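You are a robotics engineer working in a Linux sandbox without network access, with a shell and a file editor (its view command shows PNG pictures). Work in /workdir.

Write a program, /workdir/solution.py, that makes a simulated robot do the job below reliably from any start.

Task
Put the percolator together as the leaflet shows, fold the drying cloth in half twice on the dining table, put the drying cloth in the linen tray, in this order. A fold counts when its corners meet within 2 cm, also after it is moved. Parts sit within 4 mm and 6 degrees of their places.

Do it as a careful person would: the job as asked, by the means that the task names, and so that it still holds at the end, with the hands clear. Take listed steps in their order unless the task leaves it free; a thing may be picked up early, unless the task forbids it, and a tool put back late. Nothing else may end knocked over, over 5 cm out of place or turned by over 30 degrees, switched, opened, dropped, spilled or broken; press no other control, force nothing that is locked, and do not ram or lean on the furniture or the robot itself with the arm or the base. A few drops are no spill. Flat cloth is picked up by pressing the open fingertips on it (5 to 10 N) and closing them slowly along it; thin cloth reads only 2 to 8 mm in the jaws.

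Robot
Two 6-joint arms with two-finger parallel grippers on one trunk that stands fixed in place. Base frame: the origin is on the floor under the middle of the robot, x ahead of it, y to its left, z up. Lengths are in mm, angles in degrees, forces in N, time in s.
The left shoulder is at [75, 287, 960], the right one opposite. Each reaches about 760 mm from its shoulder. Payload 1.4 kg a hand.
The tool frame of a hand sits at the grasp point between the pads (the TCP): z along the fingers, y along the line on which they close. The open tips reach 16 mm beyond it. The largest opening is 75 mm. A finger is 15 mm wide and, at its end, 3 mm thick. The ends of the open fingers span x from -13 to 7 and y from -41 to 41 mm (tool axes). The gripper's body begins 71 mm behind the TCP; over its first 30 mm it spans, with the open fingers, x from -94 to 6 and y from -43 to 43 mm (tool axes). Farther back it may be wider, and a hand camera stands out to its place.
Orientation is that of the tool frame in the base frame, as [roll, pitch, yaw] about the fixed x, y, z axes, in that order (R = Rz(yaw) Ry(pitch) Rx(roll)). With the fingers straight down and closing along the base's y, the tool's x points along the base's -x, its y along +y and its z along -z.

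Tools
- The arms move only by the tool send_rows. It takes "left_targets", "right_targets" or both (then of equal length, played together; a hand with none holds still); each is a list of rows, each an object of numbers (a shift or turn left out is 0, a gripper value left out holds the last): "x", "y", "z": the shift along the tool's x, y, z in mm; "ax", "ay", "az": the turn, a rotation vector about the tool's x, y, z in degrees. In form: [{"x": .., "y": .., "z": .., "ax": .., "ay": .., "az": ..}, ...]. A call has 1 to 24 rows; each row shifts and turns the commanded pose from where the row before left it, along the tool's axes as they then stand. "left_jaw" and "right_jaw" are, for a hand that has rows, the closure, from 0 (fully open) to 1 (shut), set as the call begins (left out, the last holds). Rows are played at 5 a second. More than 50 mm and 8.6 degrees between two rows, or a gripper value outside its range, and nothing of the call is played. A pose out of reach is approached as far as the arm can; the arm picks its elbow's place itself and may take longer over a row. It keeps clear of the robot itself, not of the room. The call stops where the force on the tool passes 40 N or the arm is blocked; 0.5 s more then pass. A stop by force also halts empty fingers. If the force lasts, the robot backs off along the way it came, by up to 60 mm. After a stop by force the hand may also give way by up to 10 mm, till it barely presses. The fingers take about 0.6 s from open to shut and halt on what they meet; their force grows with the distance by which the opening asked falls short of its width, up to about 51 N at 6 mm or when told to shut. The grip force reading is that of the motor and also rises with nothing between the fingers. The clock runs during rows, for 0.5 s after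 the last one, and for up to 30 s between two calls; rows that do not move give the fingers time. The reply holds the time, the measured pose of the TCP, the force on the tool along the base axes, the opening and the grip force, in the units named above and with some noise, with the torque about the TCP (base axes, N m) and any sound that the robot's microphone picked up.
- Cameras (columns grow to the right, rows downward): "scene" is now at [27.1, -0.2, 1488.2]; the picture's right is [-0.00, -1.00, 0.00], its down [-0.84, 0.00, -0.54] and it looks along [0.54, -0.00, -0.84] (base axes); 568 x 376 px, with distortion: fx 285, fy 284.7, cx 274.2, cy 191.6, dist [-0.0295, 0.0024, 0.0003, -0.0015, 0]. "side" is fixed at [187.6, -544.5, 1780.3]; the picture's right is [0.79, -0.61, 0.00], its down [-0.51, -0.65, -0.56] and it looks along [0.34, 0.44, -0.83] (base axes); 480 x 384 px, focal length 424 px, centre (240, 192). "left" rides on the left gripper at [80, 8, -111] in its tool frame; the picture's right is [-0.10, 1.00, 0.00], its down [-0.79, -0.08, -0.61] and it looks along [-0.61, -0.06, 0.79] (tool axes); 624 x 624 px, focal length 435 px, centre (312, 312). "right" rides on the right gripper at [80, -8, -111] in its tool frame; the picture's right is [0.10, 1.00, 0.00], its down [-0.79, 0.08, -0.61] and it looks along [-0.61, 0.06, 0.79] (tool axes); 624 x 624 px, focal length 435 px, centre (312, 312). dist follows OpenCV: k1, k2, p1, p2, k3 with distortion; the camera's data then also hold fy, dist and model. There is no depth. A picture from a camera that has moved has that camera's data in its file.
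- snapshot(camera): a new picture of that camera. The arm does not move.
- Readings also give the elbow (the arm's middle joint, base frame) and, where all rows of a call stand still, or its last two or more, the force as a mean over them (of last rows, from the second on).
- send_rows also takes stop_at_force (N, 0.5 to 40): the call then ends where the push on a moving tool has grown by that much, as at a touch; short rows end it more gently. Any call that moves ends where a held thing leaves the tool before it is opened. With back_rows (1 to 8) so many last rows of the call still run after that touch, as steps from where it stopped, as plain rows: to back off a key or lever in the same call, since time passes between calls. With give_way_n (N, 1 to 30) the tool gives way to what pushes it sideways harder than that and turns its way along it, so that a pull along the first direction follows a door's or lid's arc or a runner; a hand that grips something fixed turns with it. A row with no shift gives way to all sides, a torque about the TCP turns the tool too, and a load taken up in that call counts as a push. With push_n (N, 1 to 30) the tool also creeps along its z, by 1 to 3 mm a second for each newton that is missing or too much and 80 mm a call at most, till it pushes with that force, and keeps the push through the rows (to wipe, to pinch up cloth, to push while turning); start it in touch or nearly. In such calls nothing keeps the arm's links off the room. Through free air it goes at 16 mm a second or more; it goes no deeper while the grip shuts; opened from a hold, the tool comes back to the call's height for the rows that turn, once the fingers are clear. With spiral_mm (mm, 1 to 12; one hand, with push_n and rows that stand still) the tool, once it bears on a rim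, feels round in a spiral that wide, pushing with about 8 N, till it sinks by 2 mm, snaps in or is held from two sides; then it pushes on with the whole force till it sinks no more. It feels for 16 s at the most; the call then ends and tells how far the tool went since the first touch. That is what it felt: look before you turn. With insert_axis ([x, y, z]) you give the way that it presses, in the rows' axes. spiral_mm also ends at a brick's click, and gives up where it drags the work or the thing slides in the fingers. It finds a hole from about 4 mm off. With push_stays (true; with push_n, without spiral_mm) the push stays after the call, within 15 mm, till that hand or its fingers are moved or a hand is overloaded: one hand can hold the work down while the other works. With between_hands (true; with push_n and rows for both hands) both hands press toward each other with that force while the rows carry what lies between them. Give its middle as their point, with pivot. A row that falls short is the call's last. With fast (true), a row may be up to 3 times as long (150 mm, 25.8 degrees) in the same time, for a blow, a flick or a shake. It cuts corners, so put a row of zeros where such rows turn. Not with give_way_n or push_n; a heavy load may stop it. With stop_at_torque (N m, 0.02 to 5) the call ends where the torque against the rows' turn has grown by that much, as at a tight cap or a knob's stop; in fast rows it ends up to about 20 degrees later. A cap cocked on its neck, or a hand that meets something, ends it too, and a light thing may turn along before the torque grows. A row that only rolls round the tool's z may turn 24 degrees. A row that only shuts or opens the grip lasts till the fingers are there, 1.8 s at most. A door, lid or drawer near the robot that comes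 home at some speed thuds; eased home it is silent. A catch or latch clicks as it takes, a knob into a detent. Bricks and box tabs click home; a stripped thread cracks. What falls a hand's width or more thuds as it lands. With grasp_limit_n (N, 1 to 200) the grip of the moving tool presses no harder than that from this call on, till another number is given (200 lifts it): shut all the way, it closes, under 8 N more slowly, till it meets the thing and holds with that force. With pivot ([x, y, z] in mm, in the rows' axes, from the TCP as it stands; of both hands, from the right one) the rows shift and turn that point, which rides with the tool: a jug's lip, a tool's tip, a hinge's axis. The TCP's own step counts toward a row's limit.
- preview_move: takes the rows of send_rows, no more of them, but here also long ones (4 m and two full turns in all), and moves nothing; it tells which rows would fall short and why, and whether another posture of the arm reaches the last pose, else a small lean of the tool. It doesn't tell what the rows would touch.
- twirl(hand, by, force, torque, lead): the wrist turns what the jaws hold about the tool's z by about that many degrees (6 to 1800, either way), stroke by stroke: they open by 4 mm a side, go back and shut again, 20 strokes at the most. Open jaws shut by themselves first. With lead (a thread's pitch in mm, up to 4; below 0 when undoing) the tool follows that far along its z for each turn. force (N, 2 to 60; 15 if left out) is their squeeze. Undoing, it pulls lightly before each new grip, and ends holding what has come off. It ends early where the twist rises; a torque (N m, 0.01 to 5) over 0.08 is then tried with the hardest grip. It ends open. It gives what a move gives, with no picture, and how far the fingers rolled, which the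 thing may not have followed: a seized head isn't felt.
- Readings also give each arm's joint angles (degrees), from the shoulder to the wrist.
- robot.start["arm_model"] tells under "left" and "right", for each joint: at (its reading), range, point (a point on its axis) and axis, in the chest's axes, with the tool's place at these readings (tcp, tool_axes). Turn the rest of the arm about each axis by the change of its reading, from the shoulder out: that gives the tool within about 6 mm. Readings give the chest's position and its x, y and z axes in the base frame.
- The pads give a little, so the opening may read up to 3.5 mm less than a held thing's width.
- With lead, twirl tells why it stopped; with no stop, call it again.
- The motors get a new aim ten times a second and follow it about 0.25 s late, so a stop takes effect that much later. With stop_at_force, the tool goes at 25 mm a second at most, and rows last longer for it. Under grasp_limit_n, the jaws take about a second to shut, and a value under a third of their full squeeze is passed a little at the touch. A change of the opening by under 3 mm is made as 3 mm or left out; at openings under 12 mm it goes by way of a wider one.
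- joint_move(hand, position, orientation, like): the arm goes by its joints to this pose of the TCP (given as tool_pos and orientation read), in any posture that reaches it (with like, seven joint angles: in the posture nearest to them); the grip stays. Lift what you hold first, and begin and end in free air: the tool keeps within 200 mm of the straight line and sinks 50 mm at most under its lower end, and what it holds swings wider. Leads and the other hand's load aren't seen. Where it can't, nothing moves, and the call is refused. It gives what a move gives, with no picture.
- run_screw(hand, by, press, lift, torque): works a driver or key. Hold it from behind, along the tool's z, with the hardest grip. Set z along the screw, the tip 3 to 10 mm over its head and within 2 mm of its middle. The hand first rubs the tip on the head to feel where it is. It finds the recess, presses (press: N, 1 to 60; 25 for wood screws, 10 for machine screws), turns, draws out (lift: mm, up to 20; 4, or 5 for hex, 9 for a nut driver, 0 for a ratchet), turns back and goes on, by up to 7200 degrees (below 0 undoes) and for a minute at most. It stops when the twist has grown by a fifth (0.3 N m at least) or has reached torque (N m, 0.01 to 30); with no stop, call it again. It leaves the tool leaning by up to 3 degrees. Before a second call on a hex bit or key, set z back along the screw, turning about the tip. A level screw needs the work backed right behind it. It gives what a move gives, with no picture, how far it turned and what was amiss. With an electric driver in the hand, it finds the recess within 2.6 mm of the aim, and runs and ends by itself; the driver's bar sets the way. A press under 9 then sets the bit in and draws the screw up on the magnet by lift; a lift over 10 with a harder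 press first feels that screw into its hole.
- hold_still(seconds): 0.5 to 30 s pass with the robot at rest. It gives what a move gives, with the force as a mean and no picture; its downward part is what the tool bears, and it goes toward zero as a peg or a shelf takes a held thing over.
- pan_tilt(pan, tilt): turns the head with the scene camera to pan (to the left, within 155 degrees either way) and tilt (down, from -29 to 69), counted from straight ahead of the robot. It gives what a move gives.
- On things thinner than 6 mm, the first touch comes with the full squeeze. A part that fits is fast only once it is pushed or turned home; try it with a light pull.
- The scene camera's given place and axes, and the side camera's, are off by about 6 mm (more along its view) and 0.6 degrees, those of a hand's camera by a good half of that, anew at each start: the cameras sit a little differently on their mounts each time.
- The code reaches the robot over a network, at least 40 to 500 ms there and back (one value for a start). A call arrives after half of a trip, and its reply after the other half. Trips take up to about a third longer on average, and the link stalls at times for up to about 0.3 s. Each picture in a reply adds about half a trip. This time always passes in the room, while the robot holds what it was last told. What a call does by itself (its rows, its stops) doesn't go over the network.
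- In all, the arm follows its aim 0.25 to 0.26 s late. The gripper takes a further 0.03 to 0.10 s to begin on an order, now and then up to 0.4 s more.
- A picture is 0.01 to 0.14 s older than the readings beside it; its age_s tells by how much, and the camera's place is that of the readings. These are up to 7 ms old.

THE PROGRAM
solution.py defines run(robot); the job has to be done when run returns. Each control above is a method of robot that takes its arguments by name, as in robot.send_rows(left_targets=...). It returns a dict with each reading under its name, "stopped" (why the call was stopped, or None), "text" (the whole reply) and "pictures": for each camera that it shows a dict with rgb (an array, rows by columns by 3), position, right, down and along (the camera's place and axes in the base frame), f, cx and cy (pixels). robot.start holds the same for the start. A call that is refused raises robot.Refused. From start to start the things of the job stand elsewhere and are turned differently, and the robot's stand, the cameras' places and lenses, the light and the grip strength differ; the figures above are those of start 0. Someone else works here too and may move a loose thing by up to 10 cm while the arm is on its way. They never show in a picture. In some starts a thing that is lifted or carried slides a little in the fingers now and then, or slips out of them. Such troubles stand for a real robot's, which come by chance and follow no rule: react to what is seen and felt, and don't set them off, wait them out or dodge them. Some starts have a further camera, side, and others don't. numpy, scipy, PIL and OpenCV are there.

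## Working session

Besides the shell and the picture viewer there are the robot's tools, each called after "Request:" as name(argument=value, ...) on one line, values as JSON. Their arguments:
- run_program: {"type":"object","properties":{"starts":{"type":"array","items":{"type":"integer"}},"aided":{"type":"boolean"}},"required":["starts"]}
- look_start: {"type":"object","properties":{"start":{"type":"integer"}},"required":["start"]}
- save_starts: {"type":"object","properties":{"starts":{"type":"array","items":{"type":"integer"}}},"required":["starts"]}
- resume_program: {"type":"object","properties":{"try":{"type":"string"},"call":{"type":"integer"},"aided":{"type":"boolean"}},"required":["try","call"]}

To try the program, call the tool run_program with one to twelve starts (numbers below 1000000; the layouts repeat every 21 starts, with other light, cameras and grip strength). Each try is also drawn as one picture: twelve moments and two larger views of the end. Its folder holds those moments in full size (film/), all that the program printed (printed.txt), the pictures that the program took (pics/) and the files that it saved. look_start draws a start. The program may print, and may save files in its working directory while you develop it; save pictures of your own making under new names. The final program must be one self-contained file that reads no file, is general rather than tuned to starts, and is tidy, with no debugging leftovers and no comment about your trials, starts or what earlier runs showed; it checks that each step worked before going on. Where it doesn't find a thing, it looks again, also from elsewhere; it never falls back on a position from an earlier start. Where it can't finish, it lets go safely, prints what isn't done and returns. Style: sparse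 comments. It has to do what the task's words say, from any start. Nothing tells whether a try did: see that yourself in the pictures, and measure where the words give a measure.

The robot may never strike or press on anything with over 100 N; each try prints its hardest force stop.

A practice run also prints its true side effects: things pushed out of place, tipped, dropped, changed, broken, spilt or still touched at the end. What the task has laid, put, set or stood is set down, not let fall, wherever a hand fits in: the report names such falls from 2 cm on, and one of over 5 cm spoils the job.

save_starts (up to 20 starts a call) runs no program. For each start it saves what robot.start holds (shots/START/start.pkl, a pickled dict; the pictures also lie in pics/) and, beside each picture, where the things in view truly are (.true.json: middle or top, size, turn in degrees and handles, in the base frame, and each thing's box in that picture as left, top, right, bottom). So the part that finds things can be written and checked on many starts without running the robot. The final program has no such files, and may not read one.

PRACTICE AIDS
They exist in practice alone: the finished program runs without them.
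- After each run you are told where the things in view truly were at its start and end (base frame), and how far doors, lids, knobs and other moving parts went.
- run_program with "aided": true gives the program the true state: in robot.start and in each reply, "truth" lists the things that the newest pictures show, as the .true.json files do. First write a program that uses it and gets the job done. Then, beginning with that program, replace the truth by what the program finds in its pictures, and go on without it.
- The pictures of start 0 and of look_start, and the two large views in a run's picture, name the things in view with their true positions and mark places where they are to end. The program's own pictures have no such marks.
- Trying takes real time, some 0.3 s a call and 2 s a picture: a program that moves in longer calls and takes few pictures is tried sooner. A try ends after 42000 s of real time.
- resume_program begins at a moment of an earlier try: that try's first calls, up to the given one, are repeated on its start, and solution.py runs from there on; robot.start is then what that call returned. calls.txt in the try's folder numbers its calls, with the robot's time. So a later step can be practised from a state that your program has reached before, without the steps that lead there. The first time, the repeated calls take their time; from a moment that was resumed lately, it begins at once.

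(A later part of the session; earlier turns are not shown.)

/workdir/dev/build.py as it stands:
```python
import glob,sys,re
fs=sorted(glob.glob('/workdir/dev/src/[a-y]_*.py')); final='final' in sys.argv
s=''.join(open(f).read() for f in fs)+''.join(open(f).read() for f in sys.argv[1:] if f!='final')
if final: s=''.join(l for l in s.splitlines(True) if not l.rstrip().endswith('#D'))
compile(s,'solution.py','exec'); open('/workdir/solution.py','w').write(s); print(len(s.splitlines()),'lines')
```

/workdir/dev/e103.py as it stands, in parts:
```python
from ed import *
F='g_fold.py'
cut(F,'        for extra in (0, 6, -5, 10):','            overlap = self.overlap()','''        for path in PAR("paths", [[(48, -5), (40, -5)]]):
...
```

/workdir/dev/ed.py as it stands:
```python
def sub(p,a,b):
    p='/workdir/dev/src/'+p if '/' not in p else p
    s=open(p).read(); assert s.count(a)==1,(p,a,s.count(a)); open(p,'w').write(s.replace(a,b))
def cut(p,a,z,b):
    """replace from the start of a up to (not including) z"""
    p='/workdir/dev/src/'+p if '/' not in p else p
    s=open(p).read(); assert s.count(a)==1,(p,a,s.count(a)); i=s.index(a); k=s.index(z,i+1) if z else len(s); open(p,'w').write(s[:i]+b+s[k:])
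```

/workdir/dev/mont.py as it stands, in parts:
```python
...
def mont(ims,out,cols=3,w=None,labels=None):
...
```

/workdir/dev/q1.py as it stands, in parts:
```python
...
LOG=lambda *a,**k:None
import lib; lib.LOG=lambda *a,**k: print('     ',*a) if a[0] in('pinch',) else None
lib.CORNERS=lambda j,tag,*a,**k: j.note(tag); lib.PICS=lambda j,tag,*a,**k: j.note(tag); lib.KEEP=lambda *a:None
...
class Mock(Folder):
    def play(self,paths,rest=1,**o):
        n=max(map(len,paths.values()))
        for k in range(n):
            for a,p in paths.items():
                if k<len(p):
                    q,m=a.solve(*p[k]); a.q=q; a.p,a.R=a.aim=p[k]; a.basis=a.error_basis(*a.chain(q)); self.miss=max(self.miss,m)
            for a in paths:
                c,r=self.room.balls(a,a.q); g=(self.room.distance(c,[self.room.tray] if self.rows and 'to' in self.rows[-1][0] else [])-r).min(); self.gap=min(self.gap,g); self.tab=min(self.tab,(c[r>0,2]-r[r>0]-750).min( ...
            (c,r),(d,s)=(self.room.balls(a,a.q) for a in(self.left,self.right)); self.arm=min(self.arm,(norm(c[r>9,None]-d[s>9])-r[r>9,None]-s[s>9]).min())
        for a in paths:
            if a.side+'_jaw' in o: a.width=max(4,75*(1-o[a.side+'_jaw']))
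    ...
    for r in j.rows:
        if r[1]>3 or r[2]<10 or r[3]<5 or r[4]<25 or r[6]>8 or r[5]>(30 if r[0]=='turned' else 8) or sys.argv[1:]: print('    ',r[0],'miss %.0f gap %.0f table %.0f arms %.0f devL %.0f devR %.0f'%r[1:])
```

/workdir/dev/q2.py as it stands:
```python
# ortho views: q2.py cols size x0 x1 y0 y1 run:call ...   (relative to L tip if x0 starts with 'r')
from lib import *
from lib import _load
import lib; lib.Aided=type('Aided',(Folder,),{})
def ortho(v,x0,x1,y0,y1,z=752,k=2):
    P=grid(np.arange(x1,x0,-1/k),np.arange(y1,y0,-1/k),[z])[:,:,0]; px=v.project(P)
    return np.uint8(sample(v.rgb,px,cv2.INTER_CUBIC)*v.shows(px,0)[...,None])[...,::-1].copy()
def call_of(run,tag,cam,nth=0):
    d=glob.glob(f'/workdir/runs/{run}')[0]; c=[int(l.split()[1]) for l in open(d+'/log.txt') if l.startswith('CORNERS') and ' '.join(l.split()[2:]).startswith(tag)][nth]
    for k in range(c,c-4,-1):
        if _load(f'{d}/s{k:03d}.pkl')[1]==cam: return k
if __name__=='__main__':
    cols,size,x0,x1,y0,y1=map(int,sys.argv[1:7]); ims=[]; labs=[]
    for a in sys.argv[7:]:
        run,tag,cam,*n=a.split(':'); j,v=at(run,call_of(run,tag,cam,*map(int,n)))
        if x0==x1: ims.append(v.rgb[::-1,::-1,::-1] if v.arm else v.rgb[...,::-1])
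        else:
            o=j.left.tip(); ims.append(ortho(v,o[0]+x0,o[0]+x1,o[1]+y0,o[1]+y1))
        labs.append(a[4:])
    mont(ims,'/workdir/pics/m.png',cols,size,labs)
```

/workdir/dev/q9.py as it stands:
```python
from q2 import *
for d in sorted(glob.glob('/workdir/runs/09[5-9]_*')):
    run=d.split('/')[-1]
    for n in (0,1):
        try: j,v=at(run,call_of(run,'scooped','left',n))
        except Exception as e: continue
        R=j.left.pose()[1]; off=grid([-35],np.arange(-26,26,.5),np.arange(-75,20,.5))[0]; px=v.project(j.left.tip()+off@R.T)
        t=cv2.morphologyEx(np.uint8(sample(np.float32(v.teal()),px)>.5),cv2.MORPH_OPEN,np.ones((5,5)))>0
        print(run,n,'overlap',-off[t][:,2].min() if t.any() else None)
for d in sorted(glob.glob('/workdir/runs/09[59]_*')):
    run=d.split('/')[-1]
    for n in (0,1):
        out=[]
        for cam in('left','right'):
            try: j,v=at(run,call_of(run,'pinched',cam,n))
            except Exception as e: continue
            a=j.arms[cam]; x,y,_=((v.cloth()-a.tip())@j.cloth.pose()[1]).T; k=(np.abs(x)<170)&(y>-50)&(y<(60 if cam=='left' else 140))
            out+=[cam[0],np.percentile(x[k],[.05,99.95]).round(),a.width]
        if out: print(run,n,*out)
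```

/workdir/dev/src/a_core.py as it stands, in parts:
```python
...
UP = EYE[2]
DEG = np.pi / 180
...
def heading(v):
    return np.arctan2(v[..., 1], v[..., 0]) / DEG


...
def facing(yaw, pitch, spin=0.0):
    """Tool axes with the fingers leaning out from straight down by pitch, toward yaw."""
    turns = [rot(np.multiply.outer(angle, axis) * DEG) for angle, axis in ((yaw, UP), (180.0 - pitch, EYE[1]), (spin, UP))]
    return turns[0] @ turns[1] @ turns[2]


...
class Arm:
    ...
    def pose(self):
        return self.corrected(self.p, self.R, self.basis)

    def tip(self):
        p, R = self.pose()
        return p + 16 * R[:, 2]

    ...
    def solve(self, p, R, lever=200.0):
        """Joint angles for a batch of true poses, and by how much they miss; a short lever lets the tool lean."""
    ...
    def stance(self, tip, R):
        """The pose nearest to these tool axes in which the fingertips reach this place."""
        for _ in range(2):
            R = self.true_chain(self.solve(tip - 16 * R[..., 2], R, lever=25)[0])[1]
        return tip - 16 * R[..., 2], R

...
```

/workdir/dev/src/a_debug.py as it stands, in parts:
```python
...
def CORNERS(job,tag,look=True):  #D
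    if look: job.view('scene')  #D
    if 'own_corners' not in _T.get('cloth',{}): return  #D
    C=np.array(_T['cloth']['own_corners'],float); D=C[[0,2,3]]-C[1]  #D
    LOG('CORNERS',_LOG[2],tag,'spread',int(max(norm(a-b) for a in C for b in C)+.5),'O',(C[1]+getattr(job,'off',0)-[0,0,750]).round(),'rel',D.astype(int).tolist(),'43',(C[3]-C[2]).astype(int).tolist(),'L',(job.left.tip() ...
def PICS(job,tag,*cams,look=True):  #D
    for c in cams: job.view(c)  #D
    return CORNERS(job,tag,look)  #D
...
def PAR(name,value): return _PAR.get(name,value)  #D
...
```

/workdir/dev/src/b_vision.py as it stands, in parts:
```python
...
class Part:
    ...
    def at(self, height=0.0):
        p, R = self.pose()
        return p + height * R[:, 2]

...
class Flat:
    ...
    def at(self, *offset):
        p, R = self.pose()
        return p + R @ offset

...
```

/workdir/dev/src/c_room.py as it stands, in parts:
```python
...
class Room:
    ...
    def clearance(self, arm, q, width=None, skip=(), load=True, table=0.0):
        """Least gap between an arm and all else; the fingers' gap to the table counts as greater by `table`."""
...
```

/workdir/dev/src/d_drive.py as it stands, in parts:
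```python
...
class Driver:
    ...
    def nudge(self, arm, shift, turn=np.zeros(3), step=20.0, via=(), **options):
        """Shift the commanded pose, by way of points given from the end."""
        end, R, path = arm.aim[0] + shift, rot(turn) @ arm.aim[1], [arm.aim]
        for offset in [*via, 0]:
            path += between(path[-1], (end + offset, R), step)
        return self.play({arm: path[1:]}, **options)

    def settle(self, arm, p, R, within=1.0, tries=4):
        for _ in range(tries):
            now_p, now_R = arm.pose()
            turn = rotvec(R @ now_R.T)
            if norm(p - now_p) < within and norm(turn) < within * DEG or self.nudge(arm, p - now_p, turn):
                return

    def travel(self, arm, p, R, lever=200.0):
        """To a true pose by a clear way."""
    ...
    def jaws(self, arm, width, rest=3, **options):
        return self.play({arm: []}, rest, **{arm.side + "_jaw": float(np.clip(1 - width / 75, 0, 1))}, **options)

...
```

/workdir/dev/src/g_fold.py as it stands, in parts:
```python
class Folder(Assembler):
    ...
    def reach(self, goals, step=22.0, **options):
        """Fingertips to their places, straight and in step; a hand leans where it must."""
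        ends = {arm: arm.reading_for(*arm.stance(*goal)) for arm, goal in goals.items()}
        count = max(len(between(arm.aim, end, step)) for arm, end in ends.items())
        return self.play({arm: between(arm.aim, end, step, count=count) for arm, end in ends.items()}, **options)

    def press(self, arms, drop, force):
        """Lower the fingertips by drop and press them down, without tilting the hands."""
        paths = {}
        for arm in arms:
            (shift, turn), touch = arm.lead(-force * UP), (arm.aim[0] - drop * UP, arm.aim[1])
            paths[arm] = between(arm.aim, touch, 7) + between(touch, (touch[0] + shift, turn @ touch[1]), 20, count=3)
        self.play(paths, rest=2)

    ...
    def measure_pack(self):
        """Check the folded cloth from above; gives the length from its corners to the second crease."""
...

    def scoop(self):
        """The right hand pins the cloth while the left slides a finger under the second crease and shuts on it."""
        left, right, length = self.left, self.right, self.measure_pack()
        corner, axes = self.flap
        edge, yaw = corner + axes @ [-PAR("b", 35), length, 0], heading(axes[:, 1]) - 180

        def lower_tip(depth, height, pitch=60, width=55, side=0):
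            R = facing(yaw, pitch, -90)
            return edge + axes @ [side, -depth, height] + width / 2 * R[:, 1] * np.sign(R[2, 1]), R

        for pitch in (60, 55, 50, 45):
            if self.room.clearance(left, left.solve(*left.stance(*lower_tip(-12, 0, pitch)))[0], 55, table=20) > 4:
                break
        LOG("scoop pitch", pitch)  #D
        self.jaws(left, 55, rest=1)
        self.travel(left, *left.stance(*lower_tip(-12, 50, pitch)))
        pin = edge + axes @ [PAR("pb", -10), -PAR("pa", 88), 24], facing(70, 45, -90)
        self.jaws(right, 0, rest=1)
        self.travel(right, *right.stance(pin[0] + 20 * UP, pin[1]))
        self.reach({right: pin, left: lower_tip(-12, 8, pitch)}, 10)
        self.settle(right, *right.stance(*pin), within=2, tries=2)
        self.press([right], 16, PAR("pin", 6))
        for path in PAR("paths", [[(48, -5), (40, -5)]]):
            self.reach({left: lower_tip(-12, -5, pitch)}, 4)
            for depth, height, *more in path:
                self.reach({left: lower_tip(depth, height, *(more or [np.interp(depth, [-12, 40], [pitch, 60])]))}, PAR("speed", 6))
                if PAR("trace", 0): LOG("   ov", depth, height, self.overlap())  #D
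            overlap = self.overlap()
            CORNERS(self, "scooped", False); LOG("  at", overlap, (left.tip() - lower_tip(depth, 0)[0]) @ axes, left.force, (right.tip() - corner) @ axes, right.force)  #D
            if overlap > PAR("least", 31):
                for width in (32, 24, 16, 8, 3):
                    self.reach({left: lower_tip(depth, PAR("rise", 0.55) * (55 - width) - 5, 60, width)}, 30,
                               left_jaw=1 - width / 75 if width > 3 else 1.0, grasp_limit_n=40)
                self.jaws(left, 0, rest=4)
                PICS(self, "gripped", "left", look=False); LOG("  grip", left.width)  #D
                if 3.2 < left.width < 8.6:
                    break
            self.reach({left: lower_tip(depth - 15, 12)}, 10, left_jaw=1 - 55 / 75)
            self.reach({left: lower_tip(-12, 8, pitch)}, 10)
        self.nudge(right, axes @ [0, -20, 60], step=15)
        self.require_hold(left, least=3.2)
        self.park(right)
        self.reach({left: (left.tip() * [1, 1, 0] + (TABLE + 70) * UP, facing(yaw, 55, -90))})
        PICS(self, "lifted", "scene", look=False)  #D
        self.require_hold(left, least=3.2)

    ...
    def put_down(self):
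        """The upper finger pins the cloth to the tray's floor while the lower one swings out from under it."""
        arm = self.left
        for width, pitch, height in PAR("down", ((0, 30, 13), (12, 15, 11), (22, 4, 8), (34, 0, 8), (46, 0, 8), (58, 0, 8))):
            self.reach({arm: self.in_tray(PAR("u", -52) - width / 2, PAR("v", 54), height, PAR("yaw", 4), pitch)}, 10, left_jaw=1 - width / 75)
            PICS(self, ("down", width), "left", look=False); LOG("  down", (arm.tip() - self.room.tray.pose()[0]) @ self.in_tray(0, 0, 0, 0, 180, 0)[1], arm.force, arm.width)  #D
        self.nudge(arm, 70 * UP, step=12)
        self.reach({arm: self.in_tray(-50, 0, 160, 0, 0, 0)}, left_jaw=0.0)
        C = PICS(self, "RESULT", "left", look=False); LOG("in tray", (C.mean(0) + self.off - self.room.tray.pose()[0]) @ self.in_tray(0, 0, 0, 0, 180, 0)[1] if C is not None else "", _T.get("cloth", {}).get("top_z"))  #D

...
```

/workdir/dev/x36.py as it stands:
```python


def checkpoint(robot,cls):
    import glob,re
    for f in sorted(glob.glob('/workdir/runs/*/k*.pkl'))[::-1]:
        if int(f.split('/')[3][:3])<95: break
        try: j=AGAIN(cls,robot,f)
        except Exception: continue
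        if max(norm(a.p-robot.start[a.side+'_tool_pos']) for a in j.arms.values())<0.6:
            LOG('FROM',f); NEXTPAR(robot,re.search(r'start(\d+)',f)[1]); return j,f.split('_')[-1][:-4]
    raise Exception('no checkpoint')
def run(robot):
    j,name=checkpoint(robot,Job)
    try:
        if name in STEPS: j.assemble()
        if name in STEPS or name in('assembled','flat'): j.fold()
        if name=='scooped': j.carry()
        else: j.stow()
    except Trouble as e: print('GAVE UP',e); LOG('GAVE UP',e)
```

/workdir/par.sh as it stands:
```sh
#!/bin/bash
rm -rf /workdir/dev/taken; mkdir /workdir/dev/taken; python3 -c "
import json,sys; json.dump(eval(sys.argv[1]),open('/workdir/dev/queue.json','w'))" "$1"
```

View /workdir/pics/m.png

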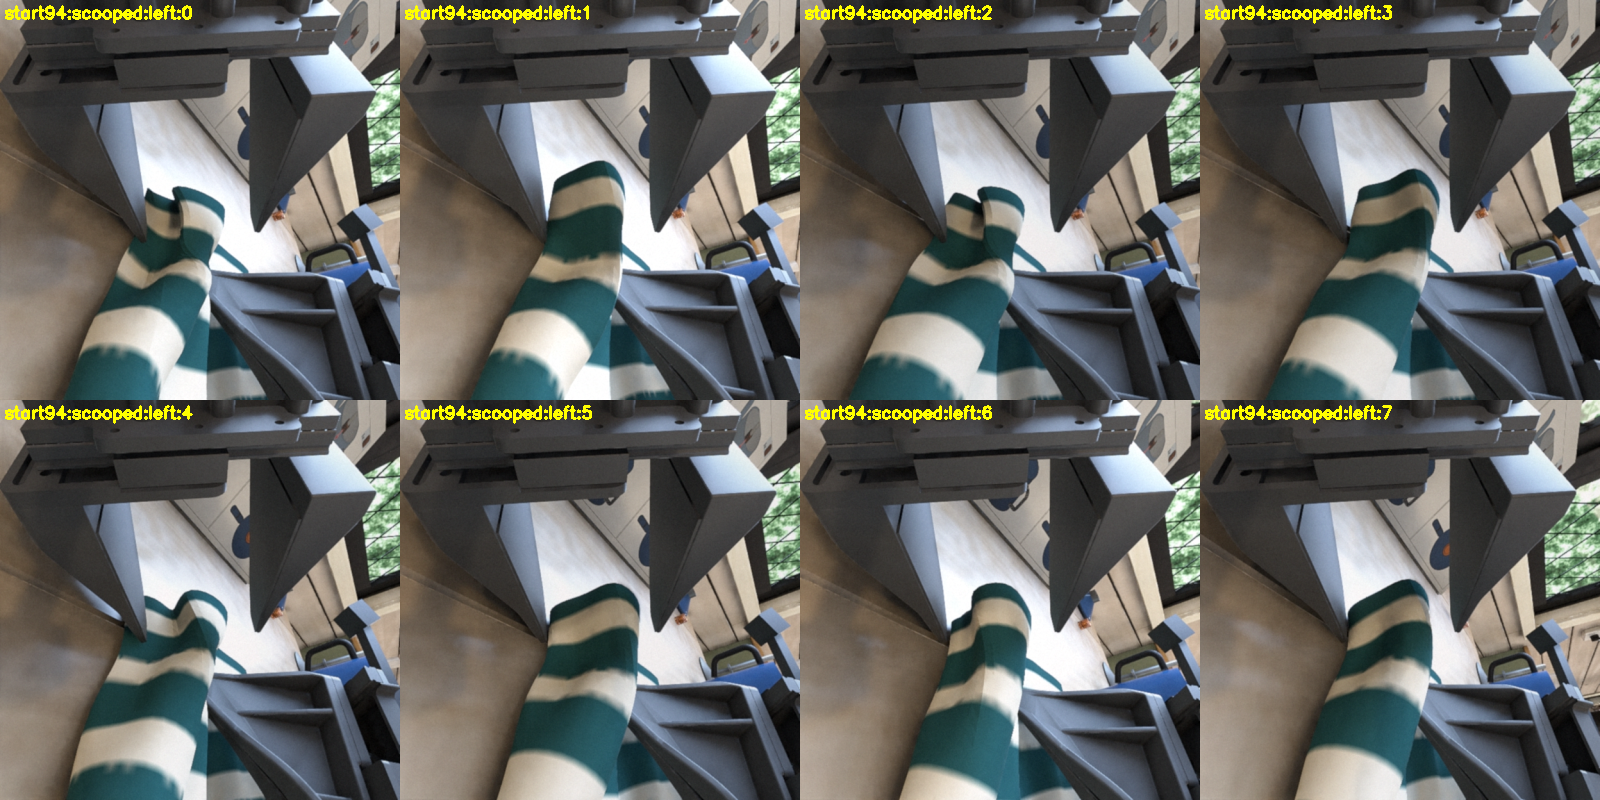

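```bash
cd /workdir/dev && python3 q9.py 2>/dev/null | grep overlap | tr '\n' ';'; cat > q11.py <<'EOF'
# q11.py cols size x y half run:call ... crops of upright hand pictures
from q2 import *
cols,size,x,y,h=map(int,sys.argv[1:6]); ims=[]; labs=[]
for a in sys.argv[6:]:
    run,c=a.split(':')[:2]; d=f'/workdir/runs/{run}'; S=sorted(glob.glob(d+'/s[0-9]*.pkl'))
    call=int(S[int(c[1:])][-7:-4]) if c[0]=='#' else int(c) if c.isdigit() else call_of(run,c,'left',*map(int,a.split(':')[2:]))
    j,v=at(run,call); im=v.rgb[::-1,::-1,::-1]; ims.append(cv2.resize(im[max(y-h,0):y+h,max(x-h,0):x+h],(size,size),interpolation=cv2.INTER_CUBIC)); labs.append(a[4:])
mont(ims,'/workdir/pics/m.png',cols,size,labs)
EOF
python3 q11.py 3 520 270 370 130 101_start94:#1 101_start94:#2 101_start94:#3 099_start69:scooped 099_start73:scooped 100_start97:scooped
```

```text
095_start11 0 overlap 38.5;095_start13 0 overlap 13.5;095_start16 0 overlap 7.5;095_start32 0 overlap 36.0;095_start34 0 overlap 36.0;095_start37 0 overlap 13.5;096_start16 0 overlap 44.0;097_start32 0 overlap 47.5;098_start32 0 overlap 38.5;099_start66 0 overlap 19.0;099_start69 0 overlap 29.0;099_start73 0 overlap 10.0;099_start73 1 overlap 47.0;099_start76 0 overlap 46.0;099_start79 0 overlap None;099_start79 1 overlap 8.0;099_start82 0 overlap 29.5;
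```

View /workdir/pics/m.png

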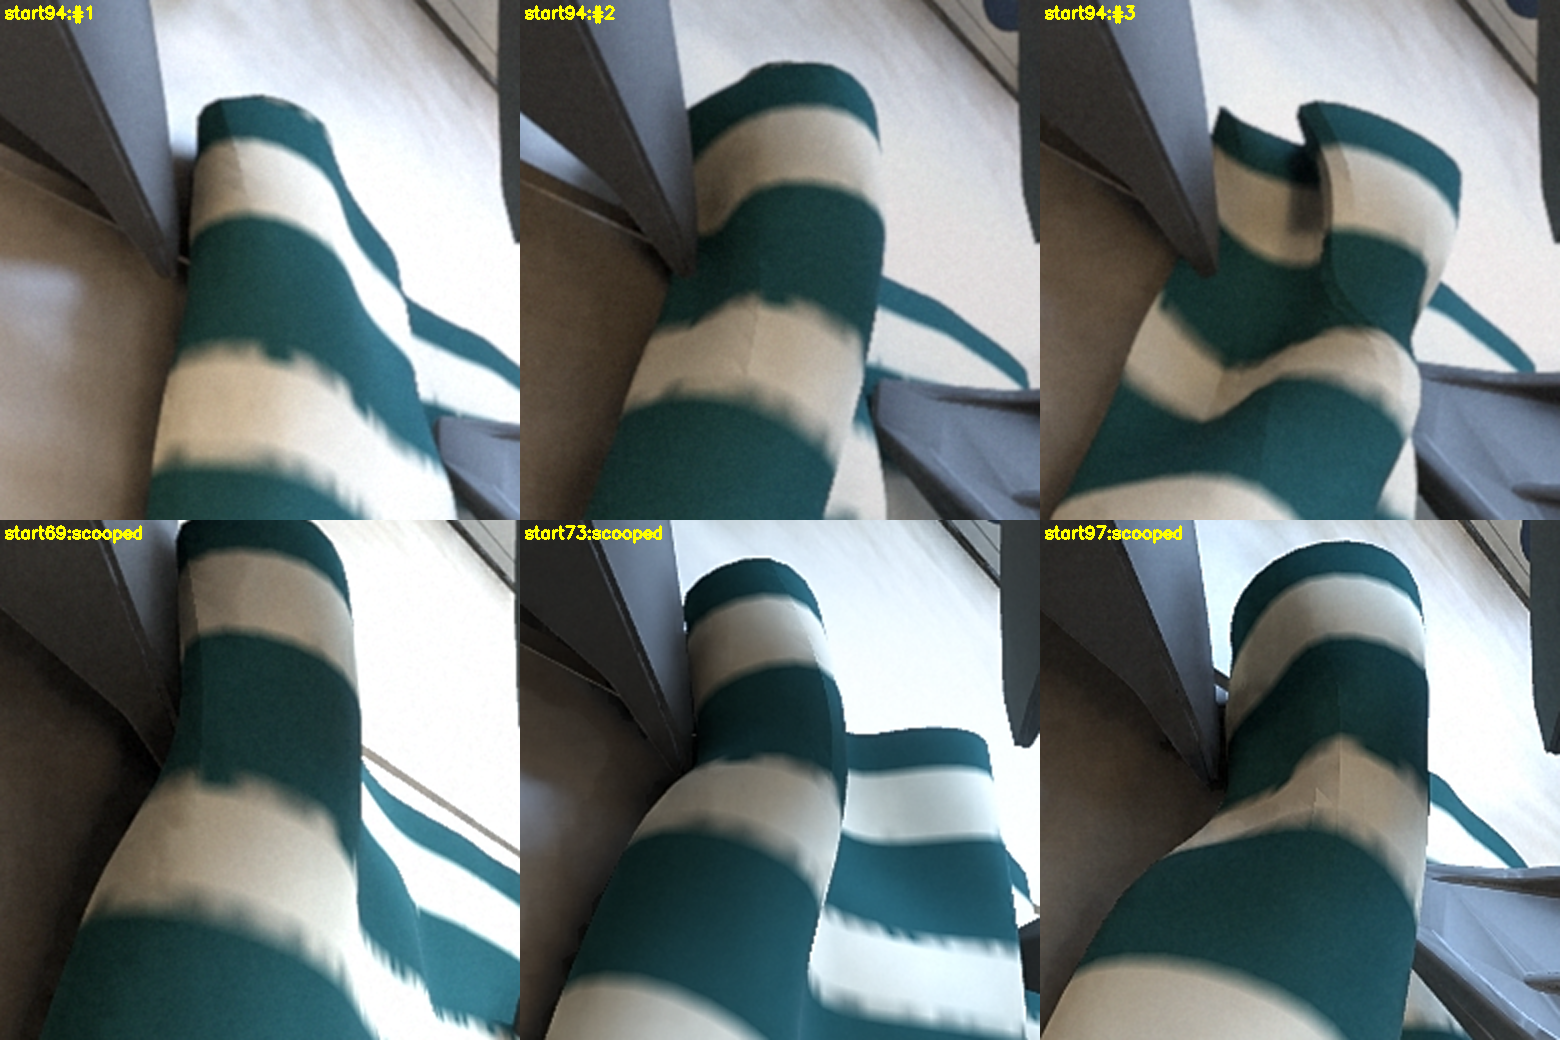

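```bash
cd /workdir; ./par.sh "{'*':[dict(least=99,trace=1,pb=-25,paths=[[(6,-5,60,55,0),(13,-5,60,55,-50),(20,-5,60,55,0),(27,-5,60,55,-50),(34,-5,60,55,0),(46,-5,60,55,0)]])]}"
```

```text
(no output)
```

Request:
resume_program(try="100_start94", call=89)

```text
start 94: the program ran to its end; ended at 176 s after 24 calls; force stops 0; side effects: none; picture: runs/102_start94/film.png
truly, at the start (base frame, mm): coffee pot middle [439.0, -165.0, 807.0], turned 0.0 degrees; pump stem middle [533.0, -307.0, 815.0], turned -88.0 degrees; copper spring middle [610.0, -173.0, 760.0], turned -75.0 degrees; coffee filter cup middle [391.0, -300.0, 770.0], turned 173.0 degrees; spreader plate middle [302.0, -123.0, 757.0], turned -76.0 degrees; coffee pot lid middle [706.0, -254.0, 773.0], turned 8.0 degrees; amber knob middle [279.0, -277.0, 765.0], turned -35.0 degrees; drying cloth middle [429.0, 120.0, 751.0], its own corners [[288.0, -89.0, 751.0], [569.0, -82.0, 751.0], [564.0, 321.0, 751.0], [283.0, 313.0, 751.0]], 100% lying open; dining table top [521.0, 130.0, 750.0], turned -90.0 degrees; linen tray top [520.0, 511.0, 757.0], turned -93.0 degrees
truly, at the end (base frame, mm): coffee pot middle [439.0, -165.0, 807.0], turned 0.0 degrees; pump stem middle [533.0, -307.0, 815.0], turned -88.0 degrees; copper spring middle [610.0, -173.0, 760.0], turned -75.0 degrees; coffee filter cup middle [391.0, -300.0, 770.0], turned 173.0 degrees; spreader plate middle [302.0, -123.0, 757.0], turned -76.0 degrees; coffee pot lid middle [706.0, -254.0, 773.0], turned 8.0 degrees; amber knob middle [279.0, -277.0, 765.0], turned -35.0 degrees; drying cloth middle [369.0, 124.0, 755.0], its own corners [[419.0, 20.0, 751.0], [422.0, 28.0, 752.0], [426.0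, 24.0, 754.0], [425.0, 21.0, 756.0]], 27% lying open; dining table top [521.0, 130.0, 750.0], turned -90.0 degrees; linen tray top [520.0, 511.0, 757.0], turned -93.0 degrees; leaflet middle [693.0, 163.0, 883.0], turned -86.0 degrees; linen tray middle [520.0, 511.0, 765.0], turned -93.0 degrees
GAVE UP the fingers do not hold the cloth
```

```bash
cd /workdir && d=$(ls runs | tail -1) && grep -E "^   ov|^  at|STOP|SHORT" runs/$d/log.txt | cut -c1-70 | tr '\n' ';' | sed 's/  at/\n at/g; s/  */ /g'; echo; cd dev; python3 q11.py 3 460 290 380 170 $(for i in 1 2 3 4 5 6; do echo $d:#$i; done)
```

```text
 ov 6 -5 0.0; ov 13 -5 33.0; ov 20 -5 24.0; ov 27 -5 45.5; ov 34 -5 36.0; ov 46 -5 35.5;
 at 35.5 [0.52 7.55 0.74] [-0.9 3.4 2.9] [-61.57 94.98 3.53] [-1;
```

View /workdir/pics/m.png

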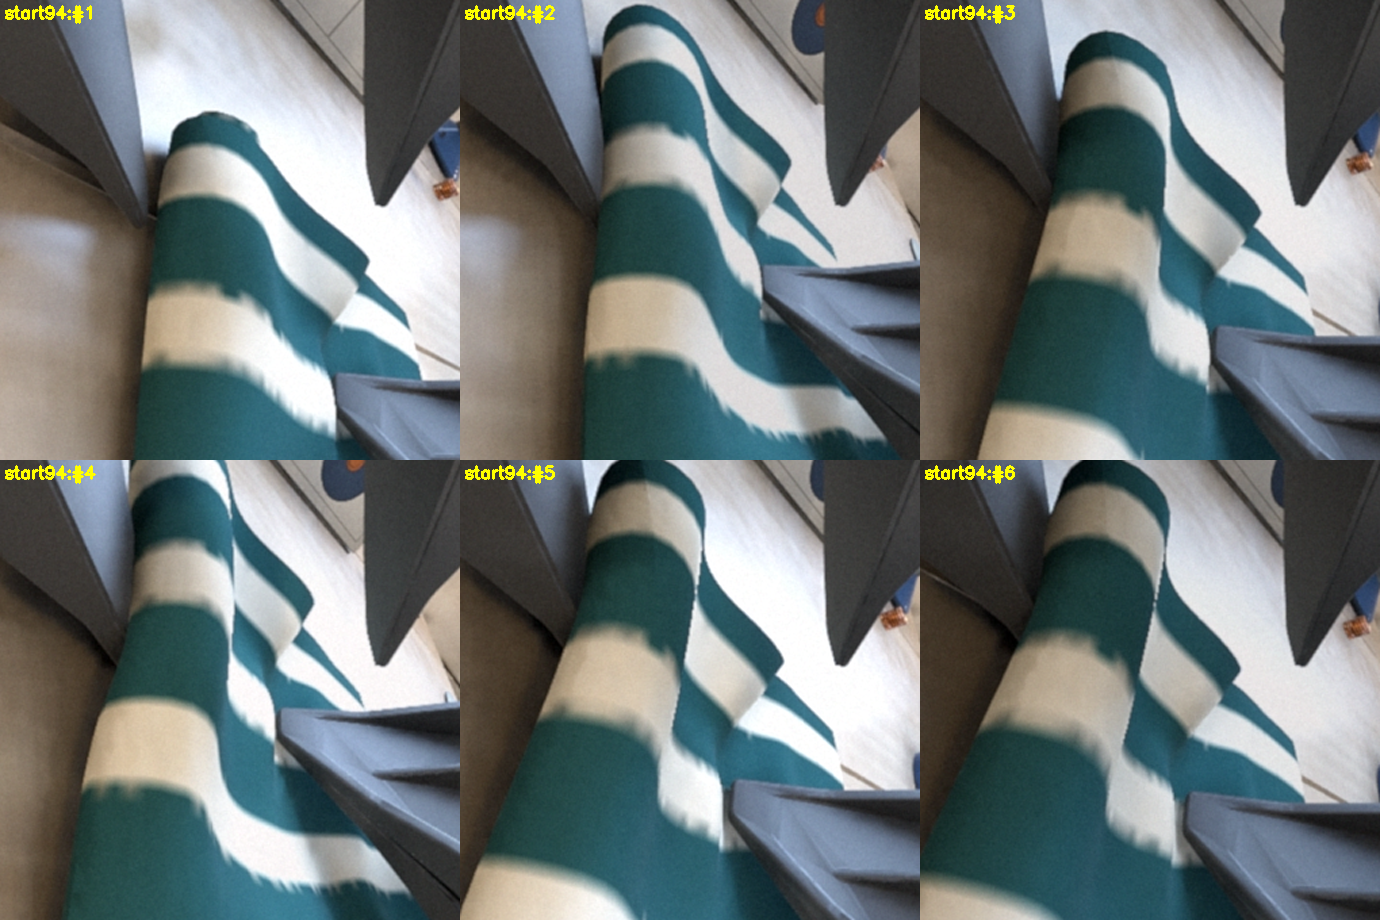

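```bash
cd /workdir/dev && cat > e104.py <<'EOF'
from ed import *
F='g_fold.py'
cut(F,'    def scoop(self)','        self.nudge(right, axes @ [0, -20, 60]','''    def scoop(self):
        """The right hand pins the cloth while the left slices a finger under the second crease and shuts on it."""
        left, right, length = self.left, self.right, self.measure_pack()
        corner, axes = self.flap
        edge, yaw = corner + axes @ [-PAR("b", 35), length, 0], heading(axes[:, 1]) - 180

        def lower_tip(depth, height, side=0, width=55):
            """The flattest stance that is clear of the tray, with the lower fingertip this far under the crease."""
            R = facing(yaw, np.arange(60.0, 44.0, -3.0), -90)
            tips = edge + axes @ [side, -depth, height] + width / 2 * R[..., 1] * np.sign(R[:, 2:, 1])
            k = np.argmax(np.r_[self.room.clearance(left, left.solve(tips - 16 * R[..., 2], R)[0], width, table=30)[:-1] > 4, True])
            return tips[k], R[k]

        start = [lower_tip(-12, height) for height in (8, 0)]
        self.jaws(left, 55, rest=1)
        self.travel(left, *left.stance(start[1][0] + 50 * UP, start[1][1]))
        pin = edge + axes @ [PAR("pb", -25), -PAR("pa", 92), 24], facing(70, 45, -90)
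        self.jaws(right, 0, rest=1)
        self.travel(right, *right.stance(pin[0] + 20 * UP, pin[1]))
        self.reach({right: pin, left: start[0]}, 10)
        self.settle(right, *right.stance(*pin), within=2, tries=2)
        self.press([right], 16, PAR("pin", 6))
        for extra in (0, 5, -4, 9):
            depth = PAR("d", 42) + extra
            self.reach({left: lower_tip(-12, -5)}, 4)
            for k, reached in enumerate(np.linspace(4, depth, PAR("n", 5))):
                self.reach({left: lower_tip(reached, -5, -45 * (k % 2))}, 6)
            overlap = self.overlap()
            CORNERS(self, "scooped", False); LOG("  at", overlap, (left.tip() - lower_tip(depth, 0)[0]) @ axes, left.force, (right.tip() - corner) @ axes, right.force, np.arccos(-left.pose()[1][2, 2]) / DEG)  #D
            if overlap > PAR("least", 30):
                for width in (32, 24, 16, 8, 3):
                    self.reach({left: lower_tip(depth - 4, PAR("rise", 0.55) * (55 - width) - 5, 0, width)}, 30,
                               left_jaw=1 - width / 75 if width > 3 else 1.0, grasp_limit_n=40)
                self.jaws(left, 0, rest=4)
                PICS(self, "gripped", "left", look=False); LOG("  grip", left.width)  #D
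                if 3.2 < left.width < 8.6:
                    break
            self.reach({left: lower_tip(depth - 15, 12)}, 10, left_jaw=1 - 55 / 75)
            self.reach({left: start[0]}, 10)
''')
sub(F,'''PAR("down", ((0, 30, 13), (12, 15, 11), (22, 4, 8), (34, 0, 8), (46, 0, 8), (58, 0, 8)))''','''((0, 30, 13), (12, 15, 12), (22, 4, 10), (34, 0, 10), (46, 0, 10), (58, 0, 10))''')
sub(F,'''            PICS(self, ("down", width), "left", look=False); LOG(''','''            LOG(''')
EOF
python3 e104.py; cd ..; grep -E "^  down" runs/100_start99/log.txt runs/100_start104/log.txt | cut -c1-120; python3 dev/build.py dev/x36.py; ./par.sh "{'*':[{}]}"; cd dev; sed -i "s/'to' in self.rows\[-1\]\[0\]/('to' in self.rows[-1][0] or 'down' in self.rows[-1][0])/; s/r\[2\]<10 or/(r[2]<10 and r[0] not in('pinched','strip')) or/; s/r\[6\]>8 or/r[6]>(25 if r[0]=='strip' else 8) or/; s/30 if r\[0\]=='turned' else 8/30 if r[0]=='turned' or r[0][0]=='to' else 8/; s/print('     ',\*a) if a\[0\] in('pinch',) else None/None/" q1.py; python3 q1.py 2>&1 | cut -c1-90 | sed -E 's/^([0-9]+) .*/\1/' | tr '\n' ' ' | sed 's/  */ /g'
```

```text
runs/100_start99/log.txt:  down [-40.45  57.48  25.83] [ 0.4 -0.6  1.7] 4.0
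runs/100_start99/log.txt:  down [-54.91  55.25  17.61] [0.9 0.5 0.3] 12.1
runs/100_start99/log.txt:  down [-60.19  54.68  14.2 ] [ 0.  -0.4  1. ] 22.2
runs/100_start99/log.txt:  down [-65.53  55.32  13.39] [ 0.  -0.1  0.8] 34.1
runs/100_start99/log.txt:  down [-68.82  55.91  12.94] [0.7 0.1 1.6] 46.2
runs/100_start99/log.txt:  down [-74.14  55.67  12.71] [-0.1 -0.4  2.2] 58.3
runs/100_start104/log.txt:  down [-39.35  52.55  23.73] [ 0.4 -0.3  0.5] 4.1
runs/100_start104/log.txt:  down [-54.47  54.36  15.96] [-2.2 -0.4  1. ] 12.1
runs/100_start104/log.txt:  down [-60.08  54.39  14.65] [-1.   0.  -0.1] 22.2
runs/100_start104/log.txt:  down [-64.54  54.95  13.95] [-0.3  0.6  0.9] 34.2
runs/100_start104/log.txt:  down [-71.56  54.05  10.7 ] [ 1.  -0.3  0.5] 46.2
runs/100_start104/log.txt:  down [-77.45  54.68  11.39] [ 1.4 -1.1 -0.2] 58.2
1976 lines
0 1 scooped miss 0 gap 6 table 8 arms 59 devL 0 devR 0 2 3 4 scooped miss 0 gap 7 table 11 arms 59 devL 0 devR 0 5 6 scooped miss 0 gap 3 table 7 arms 58 devL 0 devR 0 7 scooped miss 0 gap 8 table 9 arms 59 devL 0 devR 0 8 scooped miss 0 gap 7 table 10 arms 59 devL 0 devR 0 9 scooped miss 0 gap -2 table 9 arms 59 devL 0 devR 0 gripped miss 0 gap 5 table 26 arms 156 devL 0 devR 0 10 scooped miss 0 gap 11 table 4 arms 59 devL 0 devR 0 11 folded miss 3 gap 19 table 42 arms 56 devL 0 devR 1 12 left off miss 6 gap 12 table 41 arms 42 devL 2 devR 0 scooped miss 0 gap 10 table 3 arms 59 devL 0 devR 0 13 folded miss 12 gap 23 table 40 arms 56 devL 0 devR 4 scooped miss 0 gap 5 table 15 arms 58 devL 0 devR 1 lifted miss 5 gap 35 table 27 arms 161 devL 0 devR 0 14 scooped miss 0 gap -2 table 11 arms 58 devL 0 devR 0 gripped miss 0 gap 10 table 26 arms 155 devL 0 devR 0 15 folded miss 11 gap 23 table 41 arms 56 devL 0 devR 4 scooped miss 0 gap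 6 table 15 arms 58 devL 0 devR 0 lifted miss 4 gap 28 table 27 arms 161 devL 0 devR 0 16 scooped miss 0 gap -2 table 10 arms 58 devL 0 devR 0 17 scooped miss 0 gap 5 table 7 arms 59 devL 0 devR 0 18 folded miss 7 gap 19 table 42 arms 56 devL 0 devR 2 19 folded miss 10 gap 45 table 41 arms 56 devL 0 devR 3 scooped miss 0 gap -0 table 12 arms 58 devL 0 devR 1 lifted miss 4 gap 26 table 24 arms 162 devL 0 devR 0 20 strip miss 0 gap 6 table 68 arms 120 devL 8 devR 12 folded miss 10 gap 26 table 41 arms 56 devL 0 devR 3 scooped miss 0 gap 5 table 12 arms 58 devL 0 devR 0 lifted miss 4 gap 41 table 24 arms 162 devL 0 devR 0 
```

```bash
cd /workdir && python3 dev/build.py && ./par.sh "{'*':[{}]}"; cat ev.sh
```

```text
1957 lines
#!/bin/bash
# events of the given run dirs
for d in "$@"; do echo "== $d"; grep -E "TROUBLE|SLID|DOUBT|STOP|SHORT|RESYNC|GAVE|SEATED|staged|^try|${X:-zzzz}" runs/$d/log.txt | grep -v "^try 0 0" | cut -c1-${W:-130} | uniq -c | sed 's/^ *1 //' ; done
```

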